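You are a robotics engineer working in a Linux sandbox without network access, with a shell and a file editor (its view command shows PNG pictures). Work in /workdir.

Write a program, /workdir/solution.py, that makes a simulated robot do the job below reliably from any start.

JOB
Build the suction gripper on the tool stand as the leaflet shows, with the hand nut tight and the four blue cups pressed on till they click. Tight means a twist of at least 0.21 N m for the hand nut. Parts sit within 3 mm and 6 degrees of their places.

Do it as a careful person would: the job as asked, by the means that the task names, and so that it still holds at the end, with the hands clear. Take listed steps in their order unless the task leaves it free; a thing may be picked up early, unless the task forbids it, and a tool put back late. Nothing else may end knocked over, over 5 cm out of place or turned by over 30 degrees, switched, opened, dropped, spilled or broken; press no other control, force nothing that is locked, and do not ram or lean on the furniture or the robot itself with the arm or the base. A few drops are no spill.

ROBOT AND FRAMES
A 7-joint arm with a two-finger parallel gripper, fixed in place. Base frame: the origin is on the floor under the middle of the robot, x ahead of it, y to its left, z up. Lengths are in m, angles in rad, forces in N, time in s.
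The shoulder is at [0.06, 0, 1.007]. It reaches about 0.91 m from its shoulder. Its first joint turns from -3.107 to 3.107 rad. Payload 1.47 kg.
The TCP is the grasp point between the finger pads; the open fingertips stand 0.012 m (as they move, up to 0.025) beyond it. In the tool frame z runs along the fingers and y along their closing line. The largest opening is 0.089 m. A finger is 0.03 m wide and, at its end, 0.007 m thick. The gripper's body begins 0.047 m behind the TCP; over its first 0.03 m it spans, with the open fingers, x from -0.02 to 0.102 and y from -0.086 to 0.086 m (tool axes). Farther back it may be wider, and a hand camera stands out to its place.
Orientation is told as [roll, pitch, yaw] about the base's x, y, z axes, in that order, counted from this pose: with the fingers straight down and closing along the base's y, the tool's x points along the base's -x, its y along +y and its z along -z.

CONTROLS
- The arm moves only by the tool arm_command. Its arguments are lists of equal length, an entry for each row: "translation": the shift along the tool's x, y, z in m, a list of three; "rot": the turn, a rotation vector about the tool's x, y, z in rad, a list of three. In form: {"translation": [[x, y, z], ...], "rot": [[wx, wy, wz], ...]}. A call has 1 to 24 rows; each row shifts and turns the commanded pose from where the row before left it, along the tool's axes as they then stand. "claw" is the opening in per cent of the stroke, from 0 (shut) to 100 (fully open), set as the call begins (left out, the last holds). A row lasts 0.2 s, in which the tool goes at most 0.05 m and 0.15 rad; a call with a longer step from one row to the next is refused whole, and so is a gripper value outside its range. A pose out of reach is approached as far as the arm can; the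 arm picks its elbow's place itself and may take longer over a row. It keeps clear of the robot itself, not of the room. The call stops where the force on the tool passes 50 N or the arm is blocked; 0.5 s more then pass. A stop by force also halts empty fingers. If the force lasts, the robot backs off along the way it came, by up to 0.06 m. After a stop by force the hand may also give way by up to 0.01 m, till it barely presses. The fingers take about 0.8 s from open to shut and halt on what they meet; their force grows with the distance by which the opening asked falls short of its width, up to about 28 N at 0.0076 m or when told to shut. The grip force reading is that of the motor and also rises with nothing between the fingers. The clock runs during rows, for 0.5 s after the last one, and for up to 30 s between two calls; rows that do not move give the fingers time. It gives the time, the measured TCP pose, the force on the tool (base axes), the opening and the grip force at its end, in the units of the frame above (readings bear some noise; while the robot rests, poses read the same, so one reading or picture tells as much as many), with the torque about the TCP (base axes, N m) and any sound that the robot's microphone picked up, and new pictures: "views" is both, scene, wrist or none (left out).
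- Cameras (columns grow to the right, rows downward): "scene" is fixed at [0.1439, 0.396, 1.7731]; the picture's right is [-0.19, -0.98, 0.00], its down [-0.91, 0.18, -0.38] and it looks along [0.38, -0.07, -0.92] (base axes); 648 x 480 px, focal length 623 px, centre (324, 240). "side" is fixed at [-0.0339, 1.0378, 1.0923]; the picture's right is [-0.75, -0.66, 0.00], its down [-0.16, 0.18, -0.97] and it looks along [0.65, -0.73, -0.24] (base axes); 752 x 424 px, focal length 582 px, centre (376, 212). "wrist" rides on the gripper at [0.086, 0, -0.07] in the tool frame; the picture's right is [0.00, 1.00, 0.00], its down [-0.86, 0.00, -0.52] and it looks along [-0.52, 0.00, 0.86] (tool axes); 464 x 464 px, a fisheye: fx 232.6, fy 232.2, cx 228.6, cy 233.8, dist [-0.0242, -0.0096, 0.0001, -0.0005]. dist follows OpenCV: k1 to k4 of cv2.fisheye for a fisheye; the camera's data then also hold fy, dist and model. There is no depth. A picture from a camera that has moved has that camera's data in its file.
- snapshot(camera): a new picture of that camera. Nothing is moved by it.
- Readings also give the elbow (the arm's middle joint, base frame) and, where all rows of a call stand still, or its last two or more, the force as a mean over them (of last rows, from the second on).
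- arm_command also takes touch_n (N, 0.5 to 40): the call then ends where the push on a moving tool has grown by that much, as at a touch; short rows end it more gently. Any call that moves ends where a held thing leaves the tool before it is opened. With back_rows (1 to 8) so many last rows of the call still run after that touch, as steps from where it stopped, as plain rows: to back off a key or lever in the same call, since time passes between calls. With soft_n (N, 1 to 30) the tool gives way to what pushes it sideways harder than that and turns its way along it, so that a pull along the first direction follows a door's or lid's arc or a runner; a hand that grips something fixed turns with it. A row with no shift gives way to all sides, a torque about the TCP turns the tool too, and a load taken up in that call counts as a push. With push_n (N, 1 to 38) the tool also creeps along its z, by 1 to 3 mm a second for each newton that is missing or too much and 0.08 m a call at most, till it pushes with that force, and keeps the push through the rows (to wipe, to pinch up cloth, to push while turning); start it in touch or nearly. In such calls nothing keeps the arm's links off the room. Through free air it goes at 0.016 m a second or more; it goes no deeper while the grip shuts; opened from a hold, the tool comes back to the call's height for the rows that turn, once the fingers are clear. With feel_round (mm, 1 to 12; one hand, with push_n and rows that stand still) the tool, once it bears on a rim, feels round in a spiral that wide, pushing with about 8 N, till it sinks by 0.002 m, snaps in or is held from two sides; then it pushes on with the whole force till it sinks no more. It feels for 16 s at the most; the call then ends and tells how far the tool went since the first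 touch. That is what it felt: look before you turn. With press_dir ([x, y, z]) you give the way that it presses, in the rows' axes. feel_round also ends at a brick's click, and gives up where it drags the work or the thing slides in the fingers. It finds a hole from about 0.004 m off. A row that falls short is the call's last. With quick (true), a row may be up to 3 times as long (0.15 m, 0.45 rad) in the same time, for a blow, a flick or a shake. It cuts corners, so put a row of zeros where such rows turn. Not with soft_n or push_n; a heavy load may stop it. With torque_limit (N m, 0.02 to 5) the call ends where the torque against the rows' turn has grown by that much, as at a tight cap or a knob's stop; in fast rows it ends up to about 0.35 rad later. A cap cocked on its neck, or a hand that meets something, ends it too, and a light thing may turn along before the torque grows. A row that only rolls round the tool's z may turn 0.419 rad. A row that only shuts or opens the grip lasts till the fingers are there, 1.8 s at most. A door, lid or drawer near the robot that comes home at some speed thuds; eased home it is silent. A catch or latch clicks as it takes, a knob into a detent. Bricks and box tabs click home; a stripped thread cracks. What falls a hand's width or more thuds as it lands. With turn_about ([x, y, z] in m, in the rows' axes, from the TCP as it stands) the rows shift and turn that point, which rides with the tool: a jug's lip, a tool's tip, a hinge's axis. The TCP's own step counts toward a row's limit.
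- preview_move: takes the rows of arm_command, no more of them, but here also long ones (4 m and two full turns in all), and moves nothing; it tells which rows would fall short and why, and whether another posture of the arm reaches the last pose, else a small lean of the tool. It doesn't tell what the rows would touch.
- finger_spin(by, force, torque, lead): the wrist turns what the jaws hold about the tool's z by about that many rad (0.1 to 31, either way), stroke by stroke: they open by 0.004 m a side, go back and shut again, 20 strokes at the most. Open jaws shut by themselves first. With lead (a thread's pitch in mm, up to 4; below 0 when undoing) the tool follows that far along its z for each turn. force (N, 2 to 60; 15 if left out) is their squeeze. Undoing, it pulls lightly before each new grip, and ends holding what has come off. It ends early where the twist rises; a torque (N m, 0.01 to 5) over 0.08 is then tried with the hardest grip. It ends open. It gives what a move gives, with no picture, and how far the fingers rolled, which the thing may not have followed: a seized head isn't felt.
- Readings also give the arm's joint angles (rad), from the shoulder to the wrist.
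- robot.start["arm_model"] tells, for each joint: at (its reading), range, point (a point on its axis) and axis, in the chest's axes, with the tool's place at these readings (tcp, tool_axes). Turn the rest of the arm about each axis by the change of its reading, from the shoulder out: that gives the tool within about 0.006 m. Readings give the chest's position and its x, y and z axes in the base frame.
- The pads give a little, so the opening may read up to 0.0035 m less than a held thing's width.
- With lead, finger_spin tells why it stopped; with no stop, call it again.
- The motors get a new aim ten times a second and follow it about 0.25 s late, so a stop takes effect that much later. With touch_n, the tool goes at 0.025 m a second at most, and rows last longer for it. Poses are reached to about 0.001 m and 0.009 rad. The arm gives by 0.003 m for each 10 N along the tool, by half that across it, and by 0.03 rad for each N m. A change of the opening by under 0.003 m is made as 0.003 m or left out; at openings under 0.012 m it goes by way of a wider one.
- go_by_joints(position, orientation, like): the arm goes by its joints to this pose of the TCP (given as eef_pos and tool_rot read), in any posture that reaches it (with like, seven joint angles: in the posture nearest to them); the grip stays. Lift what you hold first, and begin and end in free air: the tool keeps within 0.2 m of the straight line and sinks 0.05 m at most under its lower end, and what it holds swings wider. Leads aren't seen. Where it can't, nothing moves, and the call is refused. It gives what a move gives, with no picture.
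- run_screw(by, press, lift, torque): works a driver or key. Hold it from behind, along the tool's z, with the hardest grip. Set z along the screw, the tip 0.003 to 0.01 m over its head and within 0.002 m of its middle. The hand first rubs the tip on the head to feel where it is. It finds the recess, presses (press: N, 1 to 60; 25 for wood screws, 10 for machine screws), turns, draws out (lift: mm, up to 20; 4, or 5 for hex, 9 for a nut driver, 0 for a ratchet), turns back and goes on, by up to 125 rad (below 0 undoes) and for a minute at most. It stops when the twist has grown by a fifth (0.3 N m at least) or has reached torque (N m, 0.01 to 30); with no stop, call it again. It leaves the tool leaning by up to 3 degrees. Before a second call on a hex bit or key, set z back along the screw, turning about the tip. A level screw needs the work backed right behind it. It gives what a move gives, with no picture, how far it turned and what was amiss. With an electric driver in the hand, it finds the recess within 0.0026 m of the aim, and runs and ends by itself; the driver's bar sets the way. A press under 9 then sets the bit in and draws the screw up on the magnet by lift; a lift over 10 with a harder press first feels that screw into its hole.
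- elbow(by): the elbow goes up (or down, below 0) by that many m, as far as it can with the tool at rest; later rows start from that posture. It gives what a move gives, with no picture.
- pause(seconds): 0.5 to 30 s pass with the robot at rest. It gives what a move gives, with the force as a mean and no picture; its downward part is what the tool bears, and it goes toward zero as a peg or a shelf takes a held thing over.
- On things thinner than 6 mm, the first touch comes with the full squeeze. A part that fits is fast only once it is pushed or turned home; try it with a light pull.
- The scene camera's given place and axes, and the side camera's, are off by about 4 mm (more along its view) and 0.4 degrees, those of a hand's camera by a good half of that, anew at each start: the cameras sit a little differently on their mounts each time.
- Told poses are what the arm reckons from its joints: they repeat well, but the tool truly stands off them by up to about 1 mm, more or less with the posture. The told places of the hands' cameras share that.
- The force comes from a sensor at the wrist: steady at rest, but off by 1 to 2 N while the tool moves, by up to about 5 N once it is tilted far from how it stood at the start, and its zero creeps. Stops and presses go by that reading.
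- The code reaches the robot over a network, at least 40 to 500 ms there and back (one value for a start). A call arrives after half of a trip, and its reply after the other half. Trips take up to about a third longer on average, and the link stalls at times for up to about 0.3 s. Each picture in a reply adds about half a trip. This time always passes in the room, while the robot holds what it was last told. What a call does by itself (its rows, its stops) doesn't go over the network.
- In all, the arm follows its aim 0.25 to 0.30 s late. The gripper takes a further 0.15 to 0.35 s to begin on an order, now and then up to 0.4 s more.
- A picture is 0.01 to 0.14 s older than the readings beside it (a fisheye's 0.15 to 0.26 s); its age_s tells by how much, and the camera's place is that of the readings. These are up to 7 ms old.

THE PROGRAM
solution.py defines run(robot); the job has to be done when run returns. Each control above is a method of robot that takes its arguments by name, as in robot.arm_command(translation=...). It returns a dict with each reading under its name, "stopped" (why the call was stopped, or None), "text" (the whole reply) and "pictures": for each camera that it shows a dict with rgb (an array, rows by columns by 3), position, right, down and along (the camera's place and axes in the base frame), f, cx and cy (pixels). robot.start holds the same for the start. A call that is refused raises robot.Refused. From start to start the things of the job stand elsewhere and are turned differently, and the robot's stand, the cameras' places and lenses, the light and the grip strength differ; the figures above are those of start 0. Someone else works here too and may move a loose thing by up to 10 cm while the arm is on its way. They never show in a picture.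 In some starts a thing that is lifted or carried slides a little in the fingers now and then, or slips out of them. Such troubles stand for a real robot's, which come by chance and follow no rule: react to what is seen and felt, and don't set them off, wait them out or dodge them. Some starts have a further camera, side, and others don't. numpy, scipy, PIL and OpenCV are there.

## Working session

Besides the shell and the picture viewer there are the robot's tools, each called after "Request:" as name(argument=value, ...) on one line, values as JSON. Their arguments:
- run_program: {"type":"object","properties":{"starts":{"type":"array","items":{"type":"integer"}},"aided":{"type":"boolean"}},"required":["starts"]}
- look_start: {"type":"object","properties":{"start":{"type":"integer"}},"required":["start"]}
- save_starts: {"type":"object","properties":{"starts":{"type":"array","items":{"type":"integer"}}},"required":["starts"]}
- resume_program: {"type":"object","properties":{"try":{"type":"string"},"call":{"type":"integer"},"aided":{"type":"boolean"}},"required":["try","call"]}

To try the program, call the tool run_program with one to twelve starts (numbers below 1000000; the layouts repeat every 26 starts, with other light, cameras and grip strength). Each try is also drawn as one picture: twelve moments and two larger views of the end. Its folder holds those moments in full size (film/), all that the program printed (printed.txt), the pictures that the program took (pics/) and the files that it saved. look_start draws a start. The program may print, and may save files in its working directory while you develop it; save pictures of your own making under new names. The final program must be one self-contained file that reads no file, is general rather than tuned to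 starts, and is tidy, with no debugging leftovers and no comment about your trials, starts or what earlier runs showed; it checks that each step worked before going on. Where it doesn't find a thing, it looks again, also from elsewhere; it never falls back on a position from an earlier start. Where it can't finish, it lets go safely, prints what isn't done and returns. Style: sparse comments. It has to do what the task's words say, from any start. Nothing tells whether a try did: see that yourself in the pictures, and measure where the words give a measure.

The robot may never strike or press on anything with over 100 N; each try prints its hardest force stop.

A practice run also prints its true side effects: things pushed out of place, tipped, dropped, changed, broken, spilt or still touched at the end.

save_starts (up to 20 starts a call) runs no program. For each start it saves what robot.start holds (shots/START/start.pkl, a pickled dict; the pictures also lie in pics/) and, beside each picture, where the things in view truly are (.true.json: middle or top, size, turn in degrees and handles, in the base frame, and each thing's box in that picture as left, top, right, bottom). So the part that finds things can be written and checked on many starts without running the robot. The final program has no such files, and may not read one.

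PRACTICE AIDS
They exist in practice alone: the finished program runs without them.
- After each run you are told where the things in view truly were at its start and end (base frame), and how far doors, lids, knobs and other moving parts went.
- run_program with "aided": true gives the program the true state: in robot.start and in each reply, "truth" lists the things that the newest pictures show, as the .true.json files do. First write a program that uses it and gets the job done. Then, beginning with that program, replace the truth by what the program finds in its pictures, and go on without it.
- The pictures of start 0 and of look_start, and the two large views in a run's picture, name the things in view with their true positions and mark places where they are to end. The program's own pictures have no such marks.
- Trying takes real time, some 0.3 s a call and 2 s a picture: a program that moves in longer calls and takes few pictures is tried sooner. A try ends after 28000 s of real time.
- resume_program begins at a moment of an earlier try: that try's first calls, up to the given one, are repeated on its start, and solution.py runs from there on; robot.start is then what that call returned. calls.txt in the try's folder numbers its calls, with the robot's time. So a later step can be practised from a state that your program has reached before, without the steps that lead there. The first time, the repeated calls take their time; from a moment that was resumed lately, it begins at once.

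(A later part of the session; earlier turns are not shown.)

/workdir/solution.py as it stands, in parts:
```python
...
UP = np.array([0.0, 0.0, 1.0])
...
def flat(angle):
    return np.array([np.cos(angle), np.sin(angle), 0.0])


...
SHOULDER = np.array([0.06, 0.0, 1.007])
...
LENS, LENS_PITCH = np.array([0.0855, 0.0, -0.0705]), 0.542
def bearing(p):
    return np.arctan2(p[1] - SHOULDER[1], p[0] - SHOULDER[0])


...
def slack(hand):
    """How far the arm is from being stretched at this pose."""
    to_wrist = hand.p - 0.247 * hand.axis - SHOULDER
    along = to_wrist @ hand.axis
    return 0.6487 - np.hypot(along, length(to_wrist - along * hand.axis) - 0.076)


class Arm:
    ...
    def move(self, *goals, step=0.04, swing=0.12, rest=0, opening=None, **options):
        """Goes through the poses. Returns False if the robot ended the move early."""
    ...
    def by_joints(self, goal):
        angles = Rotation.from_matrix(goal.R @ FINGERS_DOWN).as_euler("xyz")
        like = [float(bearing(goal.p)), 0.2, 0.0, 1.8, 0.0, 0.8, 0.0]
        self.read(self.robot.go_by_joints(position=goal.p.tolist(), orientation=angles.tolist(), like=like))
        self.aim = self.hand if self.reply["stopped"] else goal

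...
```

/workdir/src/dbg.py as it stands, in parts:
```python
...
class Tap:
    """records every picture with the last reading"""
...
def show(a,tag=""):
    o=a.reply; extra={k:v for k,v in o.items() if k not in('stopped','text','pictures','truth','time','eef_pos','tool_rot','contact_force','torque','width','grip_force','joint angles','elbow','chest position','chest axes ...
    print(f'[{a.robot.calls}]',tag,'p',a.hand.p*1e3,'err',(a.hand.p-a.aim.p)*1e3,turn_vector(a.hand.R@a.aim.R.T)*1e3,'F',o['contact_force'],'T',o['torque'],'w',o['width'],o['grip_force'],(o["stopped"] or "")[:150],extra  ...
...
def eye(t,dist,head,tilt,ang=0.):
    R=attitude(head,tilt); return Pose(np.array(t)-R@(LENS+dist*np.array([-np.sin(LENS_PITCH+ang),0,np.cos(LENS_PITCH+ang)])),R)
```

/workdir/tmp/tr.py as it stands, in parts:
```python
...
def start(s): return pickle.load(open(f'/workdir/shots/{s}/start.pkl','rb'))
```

Request:
resume_program(try="008_start0", call=148, aided=true)

```text
start 0: the program ran to its end; ended at 439 s after 65 calls; force stops 0; side effects: none; picture: runs/011_start0/film.png
truly, at the start (base frame, m): cross manifold middle [0.507, 0.601, 0.75], turned 15.0 degrees; cross retainer middle [0.69, 0.52, 0.758], turned -90.0 degrees; brass stem middle [0.67, 0.344, 0.769], turned 136.0 degrees; brass stem middle [0.743, 0.258, 0.769], turned -3.0 degrees; brass stem middle [0.454, 0.302, 0.769], turned -47.0 degrees; brass stem middle [0.7, 0.27, 0.769], turned 123.0 degrees; suction cup middle [0.52, 0.288, 0.754], turned 115.0 degrees; suction cup middle [0.399, 0.265, 0.754], turned -6.0 degrees; suction cup middle [0.555, 0.188, 0.759], turned -150.0 degrees; suction cup middle [0.471, -0.041, 0.754], turned -88.0 degrees; hand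 nut middle [0.569, 0.453, 0.749], turned -63.0 degrees
truly, at the end (base frame, m): cross manifold middle [0.59, 0.35, 0.785], turned -3.0 degrees; cross retainer middle [0.59, 0.351, 0.801], turned -93.0 degrees; brass stem middle [0.541, 0.353, 0.809], turned 158.0 degrees; brass stem middle [0.639, 0.347, 0.809], turned 12.0 degrees; brass stem middle [0.588, 0.3, 0.809], turned -47.0 degrees; brass stem middle [0.592, 0.4, 0.809], turned 131.0 degrees; suction cup middle [0.542, 0.358, 0.847], turned 126.0 degrees; suction cup middle [0.586, 0.319, 0.834], turned 1.0 degrees; suction cup middle [0.639, 0.347, 0.845], turned -151.0 degrees; suction cup middle [0.471, -0.041, 0.754], turned -88.0 degrees; hand nut middle [0.59, 0.35, 0.813], turned -129.0 degrees; leaflet middle [0.904, 0.449, 0.873], turned -88.0 degrees
an force': [-0.29, 0.29, 0.29]}
[52] lifted p [553.4 188.6 920.9] err [-0.57 -0.61  0.9 ] [-1.4   4.65  5.59] F [-0.3, 0.6, -0.2] T [-0.09, -0.04, 0.0] w 0.0201 27.9  {'mean force': [-0.59, 0.34, 0.11]}
in hand [554.55 187.13 887.51] yaw 0.19 ax [-2.72  2.53] 0.4626865671641791 exp [554.36 188.91 887.59] yaw 0.11 ax [0.01 0.  ]
[([0.542, 0.358, 0.847], 21, [0.827, 0.868]), ([0.586, 0.319, 0.834], 77, [0.815, 0.854]), ([0.555, 0.189, 0.902], 2, [0.887, 0.916])]
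[637.   346.31 863.99] yaw 0.11 ax [-1.25 -0.33] 0.51 | [637.61 348.59 780.  ] yaw -0.00 ax [-0. -0.] 0.87 [638.93 347.35 780.  ] yaw 0.00 ax [0. 0.]
[([0.542, 0.358, 0.847], 21, [0.827, 0.868]), ([0.586, 0.319, 0.834], 77, [0.815, 0.854]), ([0.638, 0.347, 0.878], 2, [0.864, 0.893])]
[58] al p [635.8 349.7 876.3] err [-1.83 -0.33  0.3 ] [-0.18  7.28  5.59] F [-0.2, 0.4, -0.4] T [-0.05, -0.02, 0.0] w 0.0285 27.5  
[([0.542, 0.358, 0.847], 21, [0.827, 0.868]), ([0.586, 0.319, 0.834], 77, [0.815, 0.854]), ([0.638, 0.35, 0.858], 1, [0.843, 0.872])] [-2.07  2.18 63.29]
[60] touch p [636.4 350.  871.5] err [0. 0. 0.] [0. 0. 0.] F [-0.4, 0.6, 0.5] T [-0.09, -0.06, 0.0] w 0.0288 27.7 stopped in row 5: the force on the tool changed by as much as was asked; the commanded pose now lies on the row's line, as far along as the tool got 
[61] feel p [638.2 346.5 863.2] err [0. 0. 0.] [0. 0. 0.] F [-1.5, 0.3, 1.7] T [-0.13, -0.11, -0.01] w 0.0288 28.0 stopped in row 3: it sank and bears again, or is held from two sides; the commanded pose is now the measured one {'mean force': [-1.83, -0.23, 7.73], 'the tool went since the first touch': [0.0015, -0.0034, -0.008], 'heard': 'snap'}
.164, 0.288]
elbow: [0.2811, 0.1149, 1.1689]
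joints allow a turn about the tool's z of: [2.967, -3.665]
the tool went since the first touch: [0.0015, -0.0034, -0.008]
chest position: [-0.0, 0.0001, 1.007]
chest axes: [[1.0, 0.0, 0.0001], [0.0, 1.0, 0.0], [-0.0001, 0.0, 1.0]]
heard: snap
stopped in row 3: it sank and bears again, or is held from two sides; the commanded pose is now the measured one
[([0.542, 0.358, 0.847], 21, [0.827, 0.868]), ([0.586, 0.319, 0.834], 77, [0.814, 0.854]), ([0.64, 0.347, 0.845], 1, [0.831, 0.859])] [ 0.9  -0.74 50.22]
[63] open p [638.7 346.9 862.9] err [ 0.5  0.4 -0.3] [1.91 0.61 0.02] F [0.0, 0.4, -0.1] T [-0.06, -0.01, -0.02] w 0.0443 0.0  {'mean force': [-0.66, 0.48, 0.2]}
[([0.542, 0.358, 0.847], 21, [0.827, 0.868]), ([0.586, 0.319, 0.834], 77, [0.814, 0.854]), ([0.639, 0.347, 0.845], 0, [0.831, 0.859])]
```

```bash
cd /workdir; cut -c1-360 runs/011_start0/printed.txt | grep -v '^chest\|^elbow\|^joint'
```

```text
[2] up p [589.4 349.6 919.2] err [-0.1 -0.4 -0.8] [ 2.63  1.44 -1.41] F [-0.2, 0.5, 0.0] T [-0.07, -0.02, -0.01] w 0.0477 0.1  {'mean force': [-0.12, 0.34, -0.1]}
slack 0.18265344852374465
[3] pre p [518.1 288.2 821.4] err [-0.9   0.2  -1.36] [ 1.91  0.59 -1.41] F [0.2, 0.3, -0.6] T [-0.06, 0.03, -0.01] w 0.0443 0.0  
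[519.08 288.53 739.83] yaw -0.00 ax [0.02 0.01] 0.9252336448598131
[5] down p [518.6 288.9 771.3] err [-0.49  0.37 -1.29] [ 2.01  0.17 -1.41] F [-0.2, 0.5, -0.3] T [-0.06, -0.01, 0.0] w 0.0443 0.0  
[6] grip p [518.7 288.9 771.8] err [-0.39  0.37 -0.79] [ 2.6  -1.74 -1.41] F [-0.1, 0.3, 0.9] T [-0.06, -0.02, 0.01] w 0.0201 27.7  {'mean force': [-0.16, 0.33, 0.3]}
[8] lifted p [518.9 288.5 919.6] err [-0.19 -0.03 -0.4 ] [ 2.61 -1.73  0.59] F [-0.3, 0.8, -0.6] T [-0.11, -0.03, -0.02] w 0.0201 27.9  {'mean force': [-0.48, 0.5, -0.19]}
in hand [518.35 287.41 886.77] yaw 0.13 ax [-1.85  1.56] 0.6197183098591549 exp [519.28 288.13 887.63] yaw 0.11 ax [0.02 0.01]
[([0.52, 0.288, 0.902], 2, [0.887, 0.917])]
[538.36 351.04 863.28] yaw 0.11 ax [-1.11 -0.15] 0.51 | [539.12 353.63 780.01] yaw -0.00 ax [ 0.   -0.01] 0.67 [539.07 352.65 780.  ] yaw 0.00 ax [0. 0.]
[([0.539, 0.352, 0.878], 2, [0.863, 0.892])]
[14] al p [538.6 354.1 873.8] err [-0.1   0.13 -0.62] [1.91 0.59 0.59] F [-0.3, 0.5, -0.4] T [-0.07, -0.06, 0.0] w 0.0285 28.1  
[([0.54, 0.354, 0.857], 2, [0.842, 0.871])] [-0.11  0.19 62.38]
[16] touch p [538.7 354.  870.2] err [0. 0. 0.] [0. 0. 0.] F [-0.4, 0.4, 0.0] T [-0.08, -0.02, -0.01] w 0.0291 27.6 stopped in row 4: the force on the tool changed by as much as was asked; the commanded pose now lies on the row's line, as far along as the tool got 
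[[1.0, 0.0, 0.0], [0.0, 1.0, 0.0], [0.0, 0.0, 1.0]]
stopped in row 4: the force on the tool changed by as much as was asked; the commanded pose now lies on the row's line, as far along as the tool got
[([0.54, 0.354, 0.853], 2, [0.838, 0.868])] [-0.01  0.09 58.78]
[18] touch p [539.  354.3 870.2] err [0. 0. 0.] [0. 0. 0.] F [-0.6, 0.1, 0.6] T [-0.07, -0.04, -0.01] w 0.0291 27.8 stopped in row 7: the force on the tool changed by as much as was asked; the commanded pose now lies on the row's line, as far along as the tool got 
[[1.0, 0.0, 0.0], [0.0, 1.0, 0.0], [0.0, 0.0, 1.0]]
stopped in row 7: the force on the tool changed by as much as was asked; the commanded pose now lies on the row's line, as far along as the tool got
[([0.54, 0.355, 0.853], 3, [0.838, 0.868])] [ 0.49  0.46 58.78]
[20] touch p [541.1 354.7 869.9] err [ 2.1  0.4 13.7] [ 5.66 -1.4   0.04] F [-3.0, -2.4, 17.9] T [-0.2, 0.05, -0.02] w 0.0291 28.2  
.2231, 0.0978, 1.2359]
[([0.542, 0.355, 0.853], 3, [0.837, 0.868])] [ 2.64  1.03 58.48]
[22] open p [541.  354.4 870.2] err [ 2.   0.1 14. ] [ 5.66 -1.4   0.04] F [-0.3, 0.5, -0.1] T [-0.07, -0.04, -0.01] w 0.0443 0.0  {'mean force': [-0.26, 0.48, 0.18]}
[([0.542, 0.358, 0.847], 21, [0.827, 0.868])]
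slack 0.2949711260730174
[25] pre p [396.7 264.1 823.4] err [-1.3  -0.9   0.64] [-4.56  8.01 -3.4 ] F [-0.1, 0.2, 0.0] T [-0.02, 0.0, 0.0] w 0.0443 0.1  
[397.35 265.5  739.79] yaw -0.00 ax [0.02 0.01] 0.9074074074074074
[27] down p [395.8 264.9 774.3] err [-1.56 -0.61  1.74] [-3.86  5.81 -3.4 ] F [-0.4, 0.3, -0.3] T [-0.05, -0.06, 0.0] w 0.0443 0.0  
[28] grip p [396.  264.7 774.8] err [-1.36 -0.81  2.24] [-3.86  5.81 -3.4 ] F [-0.9, -0.2, 2.6] T [-0.08, -0.02, 0.0] w 0.0205 27.6  {'mean force': [-0.51, 0.22, 0.65]}
[30] lifted p [396.8 265.2 921.9] err [-0.56 -0.31  1.9 ] [-3.87  5.81 -1.4 ] F [-0.1, 0.6, -0.4] T [-0.09, 0.0, -0.01] w 0.0205 27.8  {'mean force': [-0.37, 0.32, -0.18]}
in hand [397.69 263.81 885.76] yaw 0.09 ax [-2.27  2.9 ] 0.5135135135135135 exp [398.15 266.01 886.89] yaw 0.11 ax [0.02 0.01]
[([0.542, 0.358, 0.847], 21, [0.827, 0.868]), ([0.399, 0.266, 0.901], 2, [0.886, 0.916])]
[586.72 297.47 864.33] yaw 0.08 ax [-2.17 -0.25] 0.56 | [585.46 301.34 780.02] yaw 0.00 ax [-0. -0.] 0.83 [586.35 300.07 780.  ] yaw 0.00 ax [0. 0.]
[([0.542, 0.358, 0.847], 21, [0.827, 0.868]), ([0.587, 0.299, 0.879], 2, [0.864, 0.893])]
[36] al p [584.1 301.6 877.1] err [-0.38 -0.79 -0.35] [-0.74  9.19 -1.42] F [-0.1, 0.3, -0.1] T [-0.05, 0.0, -0.01] w 0.0291 28.0  
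[([0.542, 0.358, 0.847], 21, [0.827, 0.868]), ([0.586, 0.302, 0.857], 2, [0.842, 0.872])] [-0.7   0.68 62.63]
[38] touch p [584.4 301.9 873.1] err [0. 0. 0.] [0. 0. 0.] F [0.0, 0.2, 0.3] T [-0.05, 0.03, -0.01] w 0.0295 27.8 stopped in row 5: the force on the tool changed by as much as was asked; the commanded pose now lies on the row's line, as far along as the tool got 
[[1.0, 0.0, 0.0], [0.0, 1.0, 0.0], [0.0, 0.0, 1.0]]
stopped in row 5: the force on the tool changed by as much as was asked; the commanded pose now lies on the row's line, as far along as the tool got
[([0.542, 0.358, 0.847], 21, [0.827, 0.868]), ([0.587, 0.302, 0.853], 2, [0.838, 0.868])] [-0.4   0.98 58.63]
[40] touch p [585.2 302.3 873.2] err [0. 0. 0.] [0. 0. 0.] F [0.0, 0.4, 0.2] T [-0.06, 0.0, 0.0] w 0.0295 28.4 stopped in row 7: the force on the tool changed by as much as was asked; the commanded pose now lies on the row's line, as far along as the tool got 
[[1.0, 0.0, 0.0], [0.0, 1.0, 0.0], [0.0, 0.0, 1.0]]
stopped in row 7: the force on the tool changed by as much as was asked; the commanded pose now lies on the row's line, as far along as the tool got
[([0.542, 0.358, 0.847], 21, [0.827, 0.868]), ([0.587, 0.303, 0.853], 2, [0.838, 0.868])] [ 0.62  1.37 58.74]
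[42] touch p [586.5 302.5 872.9] err [ 1.3  0.2 13.7] [ 7.73 -8.08  7.01] F [-2.5, -1.3, 17.9] T [-0.2, 0.02, -0.03] w 0.0295 28.0  
.2392, 0.0839, 1.229]
[([0.542, 0.358, 0.847], 21, [0.827, 0.868]), ([0.588, 0.303, 0.853], 5, [0.838, 0.868])] [ 2.2   1.85 58.45]
[44] open p [587.  302.9 872.8] err [ 1.8  0.6 13.6] [ 6.19 -6.45  9.  ] F [0.1, 0.4, -0.1] T [-0.05, 0.02, -0.01] w 0.0437 0.0  {'mean force': [-0.37, 0.21, 0.61]}
[([0.542, 0.358, 0.847], 21, [0.827, 0.868]), ([0.586, 0.319, 0.834], 77, [0.815, 0.854])]
slack 0.19578744405302145
[47] pre p [553.  187.7 827.9] err [-1.   -0.3   0.14] [-2.09  6.68  5.59] F [0.0, 0.3, -0.2] T [-0.05, 0.0, -0.01] w 0.0437 0.1  
[553.96 189.2  744.89] yaw -0.00 ax [0.01 0.  ] 0.8504672897196262
[49] down p [552.9 189.  777.8] err [-1.07 -0.21  0.15] [-1.99  6.56  3.59] F [-0.2, 0.4, -0.2] T [-0.05, -0.03, -0.01] w 0.0437 0.0  
[50] grip p [553.  188.9 778.2] err [-0.97 -0.31  0.55] [-1.4   4.66  3.59] F [-0.1, 0.3, 0.5] T [-0.07, -0.03, -0.01] w 0.0201 28.2  {'mean force': [-0.29, 0.29, 0.29]}
[52] lifted p [553.4 188.6 920.9] err [-0.57 -0.61  0.9 ] [-1.4   4.65  5.59] F [-0.3, 0.6, -0.2] T [-0.09, -0.04, 0.0] w 0.0201 27.9  {'mean force': [-0.59, 0.34, 0.11]}
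in hand [554.55 187.13 887.51] yaw 0.19 ax [-2.72  2.53] 0.4626865671641791 exp [554.36 188.91 887.59] yaw 0.11 ax [0.01 0.  ]
[([0.542, 0.358, 0.847], 21, [0.827, 0.868]), ([0.586, 0.319, 0.834], 77, [0.815, 0.854]), ([0.555, 0.189, 0.902], 2, [0.887, 0.916])]
[637.   346.31 863.99] yaw 0.11 ax [-1.25 -0.33] 0.51 | [637.61 348.59 780.  ] yaw -0.00 ax [-0. -0.] 0.87 [638.93 347.35 780.  ] yaw 0.00 ax [0. 0.]
[([0.542, 0.358, 0.847], 21, [0.827, 0.868]), ([0.586, 0.319, 0.834], 77, [0.815, 0.854]), ([0.638, 0.347, 0.878], 2, [0.864, 0.893])]
[58] al p [635.8 349.7 876.3] err [-1.83 -0.33  0.3 ] [-0.18  7.28  5.59] F [-0.2, 0.4, -0.4] T [-0.05, -0.02, 0.0] w 0.0285 27.5  
[([0.542, 0.358, 0.847], 21, [0.827, 0.868]), ([0.586, 0.319, 0.834], 77, [0.815, 0.854]), ([0.638, 0.35, 0.858], 1, [0.843, 0.872])] [-2.07  2.18 63.29]
[60] touch p [636.4 350.  871.5] err [0. 0. 0.] [0. 0. 0.] F [-0.4, 0.6, 0.5] T [-0.09, -0.06, 0.0] w 0.0288 27.7 stopped in row 5: the force on the tool changed by as much as was asked; the commanded pose now lies on the row's line, as far along as the tool got 
[61] feel p [638.2 346.5 863.2] err [0. 0. 0.] [0. 0. 0.] F [-1.5, 0.3, 1.7] T [-0.13, -0.11, -0.01] w 0.0288 28.0 stopped in row 3: it sank and bears again, or is held from two sides; the commanded pose is now the measured one {'mean force': [-1.83, -0.23, 7.73], 'the tool went since the first touch': [0.0015, -0.0034, -0.008], 'heard': 'snap'}
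.164, 0.288]
the tool went since the first touch: [0.0015, -0.0034, -0.008]
heard: snap
stopped in row 3: it sank and bears again, or is held from two sides; the commanded pose is now the measured one
[([0.542, 0.358, 0.847], 21, [0.827, 0.868]), ([0.586, 0.319, 0.834], 77, [0.814, 0.854]), ([0.64, 0.347, 0.845], 1, [0.831, 0.859])] [ 0.9  -0.74 50.22]
[63] open p [638.7 346.9 862.9] err [ 0.5  0.4 -0.3] [1.91 0.61 0.02] F [0.0, 0.4, -0.1] T [-0.06, -0.01, -0.02] w 0.0443 0.0  {'mean force': [-0.66, 0.48, 0.2]}
[([0.542, 0.358, 0.847], 21, [0.827, 0.868]), ([0.586, 0.319, 0.834], 77, [0.814, 0.854]), ([0.639, 0.347, 0.845], 0, [0.831, 0.859])]
```

```bash
cd /workdir; cat > src/e9.py <<'E'
def run(robot):
    a=Arm(Tap(robot)); T=.74; things={}
    def look():
        o=a.robot.snapshot(camera='wrist')
        for t in o['truth']: things[(t['name'],tuple(np.round(t['centre'],2)))]=t
    for t in robot.start['truth']: things[(t['name'],tuple(np.round(t['centre'],2)))]=t
    for i,b in enumerate((.8,.27,-.27,-.8)):
        g=eye(SHOULDER*[1,1,0]+flat(b)*.52+UP*T,.38,b,LENS_PITCH)
        if i==0: a.by_joints(g)
        a.move(g,rest=2,opening=.03); show(a,'survey'); look()
    ts=list(things.values())
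    ret=[t for t in ts if 'retainer' in t['name']][0]; st=np.array([ret['centre'][0]-.1,ret['centre'][1]-.17,T]); az=bearing(st)
    for h,t in ((-1.3,0),(1.3,0),(0,.54)):
        g=eye(st+UP*.04,.22,az+h,t); print('slack',slack(g))
        if h==1.3: a.move(eye(st+UP*.04,.22,az,.3))
        a.move(g,rest=2); show(a,'cal'); look()
    sel=[t for t in ts if t.get('tilt',0)>5 and 'leaf' not in t['name']]
    for n in ('manifold','nut','stem','cup'):
        sel.append(sorted([t for t in ts if n in t['name']],key=lambda t:-t['centre'][0])[0])
    for t in sorted(sel,key=lambda t:t['centre'][1]):
        c=np.array(t['centre']); 
        for tilt in (.2,.3,.4,.5,.6,.7):
            g=eye(c,.24,bearing(c),tilt)
            if slack(g)>.015: break
        a.move(g,rest=2); show(a,t['name']); look()
    pickle.dump(list(things.values()),open('things.pkl','wb'))
E
cat src/[a-d]_*.py src/dbg.py src/e4lib.py src/e9.py > solution.py
```

```text
(no output)
```

Request:
run_program(starts=[104,105,106,107,108,109,110,111,112,113,114,115], aided=true)

```text
start 104: the program ran to its end; ended at 43 s after 24 calls; force stops 0; side effects: none; picture: runs/012_start104/film.png
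truly, at the start (base frame, m): cross manifold middle [0.507, 0.601, 0.75], turned 15.0 degrees; cross retainer middle [0.69, 0.52, 0.758], turned -90.0 degrees; brass stem middle [0.67, 0.344, 0.769], turned 136.0 degrees; brass stem middle [0.743, 0.258, 0.769], turned -3.0 degrees; brass stem middle [0.454, 0.302, 0.769], turned -47.0 degrees; brass stem middle [0.7, 0.27, 0.769], turned 123.0 degrees; suction cup middle [0.52, 0.288, 0.754], turned 115.0 degrees; suction cup middle [0.399, 0.265, 0.754], turned -6.0 degrees; suction cup middle [0.555, 0.188, 0.759], turned -150.0 degrees; suction cup middle [0.471, -0.041, 0.754], turned -88.0 degrees; hand nut middle [0.569, 0.453, 0.749], turned -63.0 degrees
truly, at the end (base frame, m): cross manifold middle [0.507, 0.601, 0.75], turned 15.0 degrees; cross retainer middle [0.69, 0.52, 0.758], turned -90.0 degrees; brass stem middle [0.67, 0.344, 0.769], turned 136.0 degrees; brass stem middle [0.743, 0.258, 0.769], turned -3.0 degrees; brass stem middle [0.454, 0.302, 0.769], turned -47.0 degrees; brass stem middle [0.7, 0.27, 0.769], turned 123.0 degrees; suction cup middle [0.52, 0.288, 0.754], turned 115.0 degrees; suction cup middle [0.399, 0.265, 0.754], turned -6.0 degrees; suction cup middle [0.555, 0.188, 0.759], turned -150.0 degrees; suction cup middle [0.471, -0.041, 0.754], turned -88.0 degrees; hand nut middle [0.569, 0.453, 0.749], turned -63.0 degrees; leaflet middle [0.904, 0.449, 0.873], turned -88.0 degrees
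[2] survey p [ 396.1  346.5 1015.3] err [-0.49 -0.07 -0.2 ] [-0.72  0.7   1.59] F [0.6, -0.3, 1.0] T [-0.01, 0.12, 0.04] w 0.0301 0.1  {'mean force': [0.61, -0.38, 1.0]}
[4] survey p [ 525.6  128.4 1015.5] err [-0.02 -0.46  0.  ] [ 3.83 -1.02 -2.34] F [0.1, -0.4, 0.4] T [0.04, 0.04, 0.02] w 0.0301 0.1  {'mean force': [0.42, -0.87, 0.53]}
[6] survey p [ 525.4 -129.1 1015.4] err [-0.22 -0.24 -0.1 ] [-0.53 -1.93  1.41] F [-0.3, -0.7, 0.4] T [0.11, 0.0, 0.05] w 0.0301 0.0  {'mean force': [-0.05, -1.17, 0.47]}
[8] survey p [ 395.9 -346.6 1015.6] err [-0.69 -0.03  0.1 ] [-2.27  3.77 -2.17] F [-0.2, -0.7, 0.2] T [0.1, -0.03, 0.04] w 0.0301 0.2  {'mean force': [-0.34, -1.26, 0.27]}
slack 0.06497071254440523
[10] cal p [611.2 331.6 898. ] err [ 0.09 -0.02  0.03] [-4.13 -1.71  0.77] F [0.0, 0.1, 0.0] T [-0.01, 0.0, -0.01] w 0.0301 0.1  {'mean force': [0.22, 0.15, -0.12]}
slack 0.06497071254440512
[13] cal p [581.9 376.8 898.3] err [0.51 0.17 0.33] [ 0.68  4.42 -4.04] F [-0.1, -0.3, 0.1] T [0.04, -0.03, -0.01] w 0.0301 0.0  {'mean force': [-0.11, -0.2, 0.1]}
slack 0.23778127070883381
[15] cal p [559.6 329.7 895.8] err [ 0.18 -0.1   0.23] [5.56 2.47 1.56] F [0.3, -0.3, 0.5] T [0.02, 0.08, 0.01] w 0.0301 0.0  {'mean force': [0.34, -0.35, 0.59]}
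[17] suction cup p [564.8 192.2 899.1] err [-0.2   0.4   0.08] [-1.12 -2.57  4.22] F [-0.2, -0.2, 0.2] T [0.05, -0.02, 0.0] w 0.0301 0.0  {'mean force': [-0.21, -0.73, 0.14]}
[19] brass stem p [753.5 261.2 909.4] err [ 0.49 -0.58  0.38] [ 2.4   1.97 -0.99] F [-0.1, -0.1, 0.3] T [0.03, -0.02, 0.0] w 0.0301 0.1  {'mean force': [0.39, -0.33, 0.32]}
[21] hand nut p [577.3 460.3 889.7] err [0.31 0.19 0.68] [-0.8  -2.05  1.94] F [0.1, -0.4, 0.1] T [0.05, 0.01, 0.0] w 0.0301 0.0  {'mean force': [-0.21, 0.24, 0.16]}
[23] cross manifold p [504.8 598.4 890.7] err [-0.21  0.07  0.31] [ 1.03 -1.96 -3.  ] F [0.1, 0.1, 0.4] T [-0.01, 0.02, -0.01] w 0.0301 0.0  {'mean force': [0.16, 0.46, 0.46]}

start 105: the program ran to its end; ended at 42 s after 24 calls; force stops 0; side effects: none; picture: runs/012_start105/film.png
truly, at the start (base frame, m): cross manifold middle [0.538, 0.344, 0.75], turned -91.0 degrees; cross retainer middle [0.69, 0.27, 0.758], turned -90.0 degrees; brass stem middle [0.732, -0.212, 0.769], turned 147.0 degrees; brass stem middle [0.591, 0.232, 0.769], turned -30.0 degrees; brass stem middle [0.699, 0.172, 0.769], turned -31.0 degrees; brass stem middle [0.451, -0.167, 0.769], turned -89.0 degrees; suction cup middle [0.657, 0.04, 0.754], turned 122.0 degrees; suction cup middle [0.406, 0.126, 0.754], turned 108.0 degrees; suction cup middle [0.537, 0.067, 0.754], turned -144.0 degrees; suction cup middle [0.71, 0.109, 0.754], turned -25.0 degrees; hand nut middle [0.723, -0.145, 0.749], turned 9.0 degrees
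truly, at the end (base frame, m): cross manifold middle [0.538, 0.344, 0.75], turned -91.0 degrees; cross retainer middle [0.69, 0.27, 0.758], turned -90.0 degrees; brass stem middle [0.732, -0.212, 0.769], turned 147.0 degrees; brass stem middle [0.591, 0.232, 0.769], turned -30.0 degrees; brass stem middle [0.699, 0.172, 0.769], turned -31.0 degrees; brass stem middle [0.451, -0.167, 0.769], turned -89.0 degrees; suction cup middle [0.657, 0.04, 0.754], turned 122.0 degrees; suction cup middle [0.406, 0.126, 0.754], turned 108.0 degrees; suction cup middle [0.537, 0.067, 0.754], turned -144.0 degrees; suction cup middle [0.71, 0.109, 0.754], turned -25.0 degrees; hand nut middle [0.723, -0.145, 0.749], turned 9.0 degrees; leaflet middle [0.868, 0.112, 0.873], turned -91.0 degrees
[2] survey p [ 396.9  346.7 1015. ] err [ 0.31  0.13 -0.5 ] [-1.91 -0.54  2.56] F [-0.8, -0.6, -0.2] T [0.08, -0.13, -0.05] w 0.0296 0.1  {'mean force': [-0.81, -0.64, -0.12]}
[4] survey p [ 525.7  128.1 1015.8] err [ 0.08 -0.76  0.3 ] [2.21 1.65 0.14] F [-0.8, -0.8, -0.3] T [0.08, -0.14, 0.0] w 0.0296 0.1  {'mean force': [-0.73, -0.89, -0.58]}
[6] survey p [ 525.3 -128.7 1015.4] err [-0.32  0.16 -0.1 ] [2.18 1.47 2.44] F [-1.0, -0.2, -0.4] T [-0.01, -0.15, 0.01] w 0.0296 0.1  {'mean force': [-1.05, -0.7, -0.25]}
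[8] survey p [ 396.1 -346.6 1015.3] err [-0.49 -0.03 -0.2 ] [-2.87 -2.79 -0.59] F [-0.9, 0.2, -0.5] T [-0.07, -0.12, 0.03] w 0.0296 0.0  {'mean force': [-0.87, -0.34, -0.5]}
slack 0.1574259940323915
[10] cal p [602.4  75.3 898. ] err [0.04 0.41 0.03] [ 1.77 -3.59 -0.08] F [0.2, 0.2, 0.2] T [-0.03, 0.03, 0.0] w 0.0296 0.2  {'mean force': [0.17, 0.37, 0.04]}
slack 0.1574259940323916
[13] cal p [592.2 127.7 898.6] err [-0.16 -0.19  0.63] [4.32 3.65 0.11] F [0.1, 0.0, 0.1] T [-0.01, 0.01, 0.0] w 0.0296 0.1  {'mean force': [-0.17, -0.06, -0.03]}
slack 0.33217069356607287
[15] cal p [553.8  93.5 895.9] err [-0.19  0.29  0.33] [ 2.71 -0.51 -3.35] F [-1.0, -0.8, -0.2] T [0.09, -0.15, 0.01] w 0.0296 0.1  {'mean force': [-1.08, -0.83, -0.11]}
[17] brass stem p [ 742.  -215.1  908.2] err [-0.2   0.12 -0.82] [ 4.04 -0.23 -0.21] F [-0.1, -0.4, -0.2] T [0.04, -0.02, 0.0] w 0.0296 0.0  {'mean force': [-0.16, -0.74, -0.02]}
[19] hand nut p [ 733.5 -147.8  889.2] err [ 0.05 -0.51  0.18] [ 5.   -0.09 -5.29] F [-0.5, -0.3, 0.0] T [0.02, -0.06, 0.0] w 0.0296 0.2  {'mean force': [-0.47, 0.08, -0.24]}
[21] suction cup p [720.2 110.9 894.6] err [-0.35  0.13  0.58] [ 0.66 -3.95 -2.55] F [-0.6, -0.5, 0.3] T [0.06, -0.08, 0.0] w 0.0296 0.1  {'mean force': [-0.57, -0.17, 0.29]}
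[23] cross manifold p [547.  349.8 891.2] err [ 0.32 -0.45  1.18] [ 0.58 -0.81 -2.21] F [-0.3, -0.6, -0.2] T [0.08, -0.05, 0.01] w 0.0296 0.1  {'mean force': [-0.45, -0.29, -0.14]}

start 106: the program ran to its end; ended at 40 s after 24 calls; force stops 0; side effects: none; picture: runs/012_start106/film.png
truly, at the start (base frame, m): cross manifold middle [0.41, 0.414, 0.75], turned 21.0 degrees; cross retainer middle [0.74, 0.47, 0.758], turned -90.0 degrees; brass stem middle [0.475, 0.265, 0.769], turned 57.0 degrees; brass stem middle [0.59, 0.244, 0.769], turned -46.0 degrees; brass stem middle [0.615, 0.178, 0.774], turned 92.0 degrees; brass stem middle [0.683, 0.211, 0.769], turned 65.0 degrees; suction cup middle [0.626, 0.405, 0.754], turned 85.0 degrees; suction cup middle [0.503, 0.114, 0.754], turned 25.0 degrees; suction cup middle [0.693, -0.06, 0.754], turned -133.0 degrees; suction cup middle [0.777, 0.191, 0.754], turned 78.0 degrees; hand nut middle [0.716, 0.369, 0.749], turned 92.0 degrees
truly, at the end (base frame, m): cross manifold middle [0.41, 0.414, 0.75], turned 21.0 degrees; cross retainer middle [0.74, 0.47, 0.758], turned -90.0 degrees; brass stem middle [0.475, 0.265, 0.769], turned 57.0 degrees; brass stem middle [0.59, 0.244, 0.769], turned -46.0 degrees; brass stem middle [0.615, 0.178, 0.774], turned 92.0 degrees; brass stem middle [0.683, 0.211, 0.769], turned 65.0 degrees; suction cup middle [0.626, 0.405, 0.754], turned 85.0 degrees; suction cup middle [0.503, 0.114, 0.754], turned 25.0 degrees; suction cup middle [0.693, -0.06, 0.754], turned -133.0 degrees; suction cup middle [0.777, 0.191, 0.754], turned 78.0 degrees; hand nut middle [0.716, 0.369, 0.749], turned 92.0 degrees
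[2] survey p [ 396.5  346.3 1015.7] err [-0.09 -0.27  0.2 ] [-0.47 -1.93  1.56] F [0.4, -0.4, 0.1] T [0.05, 0.06, 0.04] w 0.0301 0.2  {'mean force': [0.42, -0.4, 0.13]}
[4] survey p [ 525.3  128.3 1015.1] err [-0.32 -0.56 -0.4 ] [1.38 1.42 3.62] F [0.0, 0.1, 0.4] T [-0.02, 0.03, -0.01] w 0.0301 0.1  {'mean force': [0.12, -0.54, 0.33]}
[6] survey p [ 525.1 -129.3 1015.6] err [-0.52 -0.44  0.1 ] [ 0.59 -4.31  4.44] F [0.3, -0.1, 0.3] T [0.02, 0.06, 0.0] w 0.0301 0.0  {'mean force': [0.34, -0.62, 0.41]}
[8] survey p [ 395.7 -346.5 1015.6] err [-0.89  0.07  0.1 ] [ 1.66 -3.16 -2.53] F [0.2, -0.3, 0.1] T [0.05, 0.03, 0.0] w 0.0301 0.1  {'mean force': [-0.22, -0.5, 0.19]}
slack 0.047621351676882306
[10] cal p [659.1 280.1 898.4] err [0.06 0.61 0.43] [0.1  2.83 2.06] F [-0.2, -0.4, 0.1] T [0.06, -0.02, 0.0] w 0.0301 0.1  {'mean force': [0.43, 0.07, 0.2]}
slack 0.047621351676882306
[13] cal p [635.  327.1 898.9] err [ 0.74 -0.29  0.93] [6.44 3.4  1.25] F [0.2, -0.2, 0.2] T [0.02, 0.03, 0.0] w 0.0301 0.0  {'mean force': [0.21, -0.5, 0.13]}
slack 0.22011778773706636
[15] cal p [608.1 283.5 896.6] err [0.65 0.34 1.03] [ 3.35  2.85 -0.18] F [0.0, -0.1, 0.0] T [0.01, 0.01, 0.0] w 0.0301 0.2  {'mean force': [0.18, -0.03, 0.28]}
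[17] suction cup p [774.5 189.4 894.4] err [ 0.72 -0.74  0.01] [-0.52  1.93  0.25] F [0.3, 0.0, 0.3] T [0.0, 0.06, 0.0] w 0.0301 0.1  {'mean force': [0.55, -0.49, 0.51]}
[19] brass stem p [694.2 214.5 909.3] err [1.07 0.07 0.28] [ 1.51  4.73 -0.38] F [0.5, -0.2, 0.1] T [0.04, 0.06, 0.0] w 0.0301 0.1  {'mean force': [-0.31, -0.23, 0.1]}
[21] hand nut p [713.6 368.1 889.4] err [0.5  0.73 0.01] [ 0.2   3.55 -2.21] F [0.0, -0.5, 0.2] T [0.07, 0.01, 0.02] w 0.0301 0.0  {'mean force': [0.38, 0.13, 0.31]}
[23] cross manifold p [417.1 422.4 890.6] err [0.19 0.23 0.58] [2.4  4.39 1.61] F [0.1, -0.1, 0.2] T [0.01, 0.02, -0.01] w 0.0301 0.1  {'mean force': [-0.29, -0.31, 0.06]}

start 107: the program ran to its end; ended at 41 s after 24 calls; force stops 0; side effects: none; picture: runs/012_start107/film.png
truly, at the start (base frame, m): cross manifold middle [0.403, 0.051, 0.75], turned -87.0 degrees; cross retainer middle [0.69, 0.27, 0.758], turned -90.0 degrees; brass stem middle [0.674, 0.048, 0.769], turned 122.0 degrees; brass stem middle [0.555, 0.039, 0.769], turned -114.0 degrees; brass stem middle [0.734, 0.061, 0.769], turned 14.0 degrees; brass stem middle [0.439, -0.079, 0.769], turned 113.0 degrees; suction cup middle [0.518, 0.241, 0.754], turned 168.0 degrees; suction cup middle [0.743, -0.22, 0.754], turned 95.0 degrees; suction cup middle [0.55, -0.296, 0.754], turned -58.0 degrees; suction cup middle [0.596, -0.123, 0.759], turned 79.0 degrees; hand nut middle [0.718, -0.106, 0.749], turned 80.0 degrees
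truly, at the end (base frame, m): cross manifold middle [0.403, 0.051, 0.75], turned -87.0 degrees; cross retainer middle [0.69, 0.27, 0.758], turned -90.0 degrees; brass stem middle [0.674, 0.048, 0.769], turned 122.0 degrees; brass stem middle [0.555, 0.039, 0.769], turned -114.0 degrees; brass stem middle [0.734, 0.061, 0.769], turned 14.0 degrees; brass stem middle [0.439, -0.079, 0.769], turned 113.0 degrees; suction cup middle [0.518, 0.241, 0.754], turned 168.0 degrees; suction cup middle [0.743, -0.22, 0.754], turned 95.0 degrees; suction cup middle [0.55, -0.296, 0.754], turned -58.0 degrees; suction cup middle [0.596, -0.123, 0.759], turned 79.0 degrees; hand nut middle [0.718, -0.106, 0.749], turned 80.0 degrees; leaflet middle [0.88, 0.03, 0.873], turned -91.0 degrees
[2] survey p [ 396.6  346.5 1015.6] err [ 0.01 -0.07  0.1 ] [ 3.22  0.45 -0.86] F [0.0, 0.1, 0.3] T [-0.03, 0.02, -0.01] w 0.0304 0.0  {'mean force': [0.08, 0.19, 0.27]}
[4] survey p [ 525.4  128.8 1015.5] err [-0.22 -0.06  0.  ] [0.85 3.35 3.62] F [0.0, 0.2, 0.0] T [-0.04, 0.0, -0.03] w 0.0304 0.2  {'mean force': [0.19, -0.09, 0.13]}
[6] survey p [ 525.1 -128.8 1016. ] err [-0.52  0.06  0.5 ] [-0.54 -1.93 -3.59] F [0.2, 0.1, -0.1] T [-0.03, 0.02, -0.01] w 0.0304 0.0  {'mean force': [0.25, -0.28, 0.27]}
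[8] survey p [ 395.9 -346.2 1015.7] err [-0.69  0.37  0.2 ] [2.15 2.09 2.41] F [0.1, 0.1, 0.1] T [-0.02, 0.0, -0.01] w 0.0304 0.1  {'mean force': [-0.22, -0.23, 0.03]}
slack 0.1574259940323915
[10] cal p [602.2  75.  898.9] err [-0.16  0.11  0.93] [ 1.32 -2.69 -2.08] F [0.0, 0.2, 0.1] T [-0.03, 0.01, 0.0] w 0.0304 0.1  {'mean force': [0.35, 0.25, 0.0]}
slack 0.1574259940323916
[13] cal p [592.3 127.5 899. ] err [-0.06 -0.39  1.03] [ 3.64 -4.33 -2.9 ] F [0.0, -0.1, 0.2] T [0.01, 0.0, 0.0] w 0.0304 0.1  {'mean force': [-0.08, -0.06, 0.21]}
slack 0.33217069356607287
[15] cal p [554.   93.5 896.2] err [0.01 0.29 0.63] [ 3.56 -0.35 -0.84] F [0.1, 0.3, 0.0] T [-0.05, 0.01, -0.03] w 0.0304 0.1  {'mean force': [0.11, 0.18, 0.22]}
[17] suction cup p [ 752.9 -223.8  894.5] err [-0.28 -0.52  0.48] [2.17 0.35 1.42] F [0.1, 0.0, -0.1] T [-0.02, 0.02, 0.0] w 0.0304 0.0  {'mean force': [0.21, -0.59, 0.07]}
[19] hand nut p [ 728.  -107.6  889.1] err [-0.56  0.1   0.08] [2.09 0.68 2.53] F [-0.2, 0.0, 0.0] T [-0.02, -0.03, -0.01] w 0.0304 0.0  {'mean force': [-0.1, 0.68, 0.13]}
[21] cross manifold p [413.3  52.5 890.3] err [-0.28 -0.07  0.28] [ 4.02 -0.42 -2.22] F [-0.1, 0.2, 0.0] T [-0.04, -0.01, 0.0] w 0.0304 0.1  {'mean force': [-0.67, 0.36, 0.1]}
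[23] brass stem p [744.5  61.8 909.2] err [-0.16 -0.16  0.18] [ 3.99 -0.65 -1.87] F [0.1, 0.2, 0.0] T [-0.04, 0.01, -0.01] w 0.0304 0.1  {'mean force': [0.72, -0.05, 0.06]}

start 108: the program ran to its end; ended at 41 s after 26 calls; force stops 0; side effects: none; picture: runs/012_start108/film.png
truly, at the start (base frame, m): cross manifold middle [0.472, 0.499, 0.75], turned -173.0 degrees; cross retainer middle [0.69, 0.47, 0.758], turned -90.0 degrees; brass stem middle [0.75, 0.026, 0.769], turned 0.0 degrees; brass stem middle [0.424, 0.333, 0.769], turned 111.0 degrees; brass stem middle [0.651, 0.323, 0.769], turned -97.0 degrees; brass stem middle [0.738, 0.139, 0.769], turned -39.0 degrees; suction cup middle [0.458, 0.128, 0.754], turned -2.0 degrees; suction cup middle [0.707, 0.236, 0.754], turned -9.0 degrees; suction cup middle [0.508, 0.268, 0.754], turned -178.0 degrees; suction cup middle [0.626, -0.1, 0.754], turned 148.0 degrees; hand nut middle [0.482, -0.046, 0.749], turned 131.0 degrees
truly, at the end (base frame, m): cross manifold middle [0.472, 0.499, 0.75], turned -173.0 degrees; cross retainer middle [0.69, 0.47, 0.758], turned -90.0 degrees; brass stem middle [0.75, 0.026, 0.769], turned 0.0 degrees; brass stem middle [0.424, 0.333, 0.769], turned 111.0 degrees; brass stem middle [0.651, 0.323, 0.769], turned -97.0 degrees; brass stem middle [0.738, 0.139, 0.769], turned -39.0 degrees; suction cup middle [0.458, 0.128, 0.754], turned -2.0 degrees; suction cup middle [0.707, 0.236, 0.754], turned -9.0 degrees; suction cup middle [0.508, 0.268, 0.754], turned -178.0 degrees; suction cup middle [0.626, -0.1, 0.754], turned 148.0 degrees; hand nut middle [0.482, -0.046, 0.749], turned 131.0 degrees
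[2] survey p [ 396.3  347.  1015.1] err [-0.29  0.43 -0.4 ] [ 1.91  0.53 -3.37] F [-0.2, -0.2, 0.2] T [0.02, -0.01, 0.01] w 0.03 0.1  {'mean force': [-0.21, -0.25, 0.19]}
[4] survey p [ 525.4  128.8 1015.6] err [-0.22 -0.06  0.1 ] [-0.27  0.96  1.59] F [0.0, 0.0, -0.2] T [0.0, -0.02, -0.01] w 0.03 0.0  {'mean force': [0.24, -0.39, -0.28]}
[6] survey p [ 524.9 -129.4 1016. ] err [-0.72 -0.54  0.5 ] [ 0.59 -4.31  2.44] F [0.1, 0.1, -0.3] T [-0.02, -0.01, -0.01] w 0.03 0.1  {'mean force': [-0.02, -0.39, -0.29]}
[8] survey p [ 395.8 -346.5 1015.2] err [-0.79  0.07 -0.3 ] [-2.28  3.77  1.83] F [0.2, 0.3, -0.2] T [-0.07, 0.01, -0.03] w 0.03 0.0  {'mean force': [-0.25, 0.03, -0.22]}
slack 0.09029541071509628
[10] cal p [610.1 280.8 897.5] err [ 0.3   0.58 -0.47] [ 2.12  2.12 -3.67] F [0.0, 0.2, -0.3] T [-0.02, 0.0, 0.01] w 0.03 0.0  {'mean force': [0.23, 0.69, -0.12]}
slack 0.09029541071509628
[13] cal p [583.3 327.2 897.9] err [ 0.07  0.04 -0.07] [-0.23  5.09 -3.48] F [0.0, 0.4, 0.1] T [-0.06, 0.01, 0.01] w 0.03 0.0  {'mean force': [0.04, 0.01, 0.06]}
slack 0.2635909038426733
[15] cal p [558.4 282.1 895.3] err [ 0.29  0.15 -0.27] [ 0.49 -0.87 -0.48] F [-0.1, -0.1, -0.2] T [0.03, -0.03, 0.01] w 0.03 0.2  {'mean force': [-0.06, -0.31, -0.09]}
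[17] suction cup p [ 636.7 -102.1  893.4] err [ 0.16 -0.24 -0.62] [-1.06  5.27 -2.11] F [0.1, 0.3, -0.3] T [-0.04, 0.02, 0.0] w 0.03 0.1  {'mean force': [0.03, -0.45, -0.36]}
[19] hand nut p [492.6 -47.3 889.4] err [-0.04 -0.14  0.38] [-0.11 -0.99 -1.02] F [0.1, 0.1, -0.3] T [-0.02, 0.0, 0.0] w 0.03 0.0  {'mean force': [-0.44, 0.41, -0.26]}
[21] brass stem p [761.2  26.3 908. ] err [ 0.51 -0.1  -1.02] [ 1.92  1.07 -4.67] F [0.0, 0.1, -0.3] T [-0.02, -0.02, 0.0] w 0.03 0.1  {'mean force': [0.68, -0.11, 0.06]}
[23] suction cup p [718.1 239.9 893.3] err [ 1.05  0.23 -0.72] [ 0.82  3.49 -5.78] F [0.0, 0.0, -0.1] T [0.0, -0.01, 0.01] w 0.03 0.0  {'mean force': [-0.23, 0.7, -0.03]}
[25] cross manifold p [479.7 507.5 890.6] err [0.89 0.25 0.58] [-2.02 -0.87 -6.41] F [0.3, -0.3, -0.2] T [0.05, 0.03, 0.02] w 0.03 0.2  {'mean force': [-0.48, 0.39, -0.17]}

start 109: the program ran to its end; ended at 43 s after 24 calls; force stops 0; side effects: none; picture: runs/012_start109/film.png
truly, at the start (base frame, m): cross manifold middle [0.404, 0.593, 0.75], turned 125.0 degrees; cross retainer middle [0.69, 0.52, 0.758], turned -90.0 degrees; brass stem middle [0.387, 0.371, 0.769], turned 150.0 degrees; brass stem middle [0.608, 0.143, 0.774], turned 94.0 degrees; brass stem middle [0.57, 0.425, 0.769], turned 50.0 degrees; brass stem middle [0.719, 0.161, 0.769], turned -176.0 degrees; suction cup middle [0.689, 0.066, 0.754], turned -161.0 degrees; suction cup middle [0.692, 0.304, 0.754], turned -46.0 degrees; suction cup middle [0.568, 0.084, 0.759], turned -22.0 degrees; suction cup middle [0.776, 0.064, 0.754], turned 46.0 degrees; hand nut middle [0.5, 0.418, 0.749], turned 87.0 degrees
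truly, at the end (base frame, m): cross manifold middle [0.404, 0.593, 0.75], turned 125.0 degrees; cross retainer middle [0.69, 0.52, 0.758], turned -90.0 degrees; brass stem middle [0.387, 0.371, 0.769], turned 150.0 degrees; brass stem middle [0.608, 0.143, 0.774], turned 94.0 degrees; brass stem middle [0.57, 0.425, 0.769], turned 50.0 degrees; brass stem middle [0.719, 0.161, 0.769], turned -176.0 degrees; suction cup middle [0.689, 0.066, 0.754], turned -161.0 degrees; suction cup middle [0.692, 0.304, 0.754], turned -46.0 degrees; suction cup middle [0.568, 0.084, 0.759], turned -22.0 degrees; suction cup middle [0.776, 0.064, 0.754], turned 46.0 degrees; hand nut middle [0.5, 0.418, 0.749], turned 87.0 degrees
[2] survey p [ 396.1  346.7 1015.8] err [-0.49  0.13  0.3 ] [ 0.96 -3.32 -0.44] F [0.4, 0.0, -0.5] T [0.01, 0.02, 0.02] w 0.0296 0.1  {'mean force': [0.51, -0.09, -0.36]}
[4] survey p [ 525.4  128.6 1015.5] err [-0.22 -0.26  0.  ] [-1.92  0.51 -0.44] F [0.1, 0.5, -0.3] T [-0.06, 0.0, -0.03] w 0.0296 0.1  {'mean force': [0.49, -0.13, -0.56]}
[6] survey p [ 525.3 -129.2 1015.6] err [-0.32 -0.34  0.1 ] [5.76 1.51 0.49] F [0.0, 0.7, -0.2] T [-0.11, -0.01, -0.04] w 0.0296 0.0  {'mean force': [0.23, 0.29, -0.41]}
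[8] survey p [ 396.  -346.3 1015.5] err [-0.59  0.27  0.  ] [-1.67  3.15  0.35] F [-0.2, 0.6, -0.4] T [-0.1, -0.05, -0.02] w 0.0296 0.0  {'mean force': [-0.33, 0.52, -0.35]}
slack 0.06497071254440523
[10] cal p [611.3 331.6 898. ] err [ 0.19 -0.02  0.03] [-1.32 -1.51 -3.23] F [0.1, -0.1, -0.2] T [0.01, 0.03, 0.01] w 0.0296 0.1  {'mean force': [0.45, 0.04, -0.37]}
slack 0.06497071254440512
[13] cal p [581.7 377.  898.2] err [0.31 0.37 0.23] [3.19 3.14 1.96] F [0.0, -0.1, -0.3] T [0.01, -0.01, 0.0] w 0.0296 0.2  {'mean force': [0.08, -0.25, -0.26]}
slack 0.23778127070883381
[15] cal p [559.6 329.7 896.8] err [ 0.18 -0.1   1.23] [3.41 1.05 0.02] F [0.4, 0.1, -0.5] T [0.01, 0.03, 0.02] w 0.0296 0.0  {'mean force': [0.48, 0.1, -0.44]}
[17] suction cup p [787.   64.9 894.1] err [ 0.34 -0.05  0.08] [1.86 1.17 3.84] F [0.1, 0.3, -0.4] T [-0.05, -0.01, 0.0] w 0.0296 0.0  {'mean force': [0.36, -0.33, -0.18]}
[19] brass stem p [729.8 164.  909.3] err [0.41 0.46 0.28] [ 0.72 -2.91  2.98] F [-0.2, 0.1, -0.3] T [-0.02, -0.03, 0.0] w 0.0296 0.1  {'mean force': [-0.3, 0.48, -0.24]}
[21] hand nut p [507.7 425.2 889.6] err [-0.06 -0.17  0.58] [-0.73 -2.07 -1.57] F [0.1, -0.1, -0.3] T [0.01, 0.0, 0.01] w 0.0296 0.1  {'mean force': [-0.04, 0.22, -0.34]}
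[23] cross manifold p [408.7 601.9 890.5] err [-0.67 -0.36  0.48] [ 0.26 -3.55  1.86] F [0.1, -0.1, -0.4] T [0.03, 0.01, 0.0] w 0.0296 0.0  {'mean force': [0.26, 0.26, -0.3]}

start 110: the program ran to its end; ended at 40 s after 24 calls; force stops 0; side effects: none; picture: runs/012_start110/film.png
truly, at the start (base frame, m): cross manifold middle [0.479, 0.45, 0.75], turned 171.0 degrees; cross retainer middle [0.69, 0.47, 0.758], turned -90.0 degrees; brass stem middle [0.705, 0.06, 0.769], turned -99.0 degrees; brass stem middle [0.7, -0.112, 0.769], turned 158.0 degrees; brass stem middle [0.518, 0.244, 0.769], turned -54.0 degrees; brass stem middle [0.412, 0.206, 0.769], turned -177.0 degrees; suction cup middle [0.721, 0.295, 0.754], turned -25.0 degrees; suction cup middle [0.427, 0.024, 0.754], turned -89.0 degrees; suction cup middle [0.512, 0.31, 0.754], turned 97.0 degrees; suction cup middle [0.451, 0.27, 0.754], turned -71.0 degrees; hand nut middle [0.661, 0.313, 0.749], turned 152.0 degrees
truly, at the end (base frame, m): cross manifold middle [0.479, 0.45, 0.75], turned 171.0 degrees; cross retainer middle [0.69, 0.47, 0.758], turned -90.0 degrees; brass stem middle [0.705, 0.06, 0.769], turned -99.0 degrees; brass stem middle [0.7, -0.112, 0.769], turned 158.0 degrees; brass stem middle [0.518, 0.244, 0.769], turned -54.0 degrees; brass stem middle [0.412, 0.206, 0.769], turned -177.0 degrees; suction cup middle [0.721, 0.295, 0.754], turned -25.0 degrees; suction cup middle [0.427, 0.024, 0.754], turned -89.0 degrees; suction cup middle [0.512, 0.31, 0.754], turned 97.0 degrees; suction cup middle [0.451, 0.27, 0.754], turned -71.0 degrees; hand nut middle [0.661, 0.313, 0.749], turned 152.0 degrees
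[2] survey p [ 396.8  346.3 1015.2] err [ 0.21 -0.27 -0.3 ] [-3.7  -2.39  2.02] F [0.4, -0.3, 0.6] T [0.02, 0.08, 0.04] w 0.0296 0.0  {'mean force': [0.31, -0.18, 0.59]}
[4] survey p [ 525.6  128.7 1015. ] err [-0.02 -0.16 -0.5 ] [ 1.39  1.42 -0.38] F [0.4, -0.3, 0.3] T [0.03, 0.08, 0.03] w 0.0296 0.0  {'mean force': [0.56, -0.8, 0.45]}
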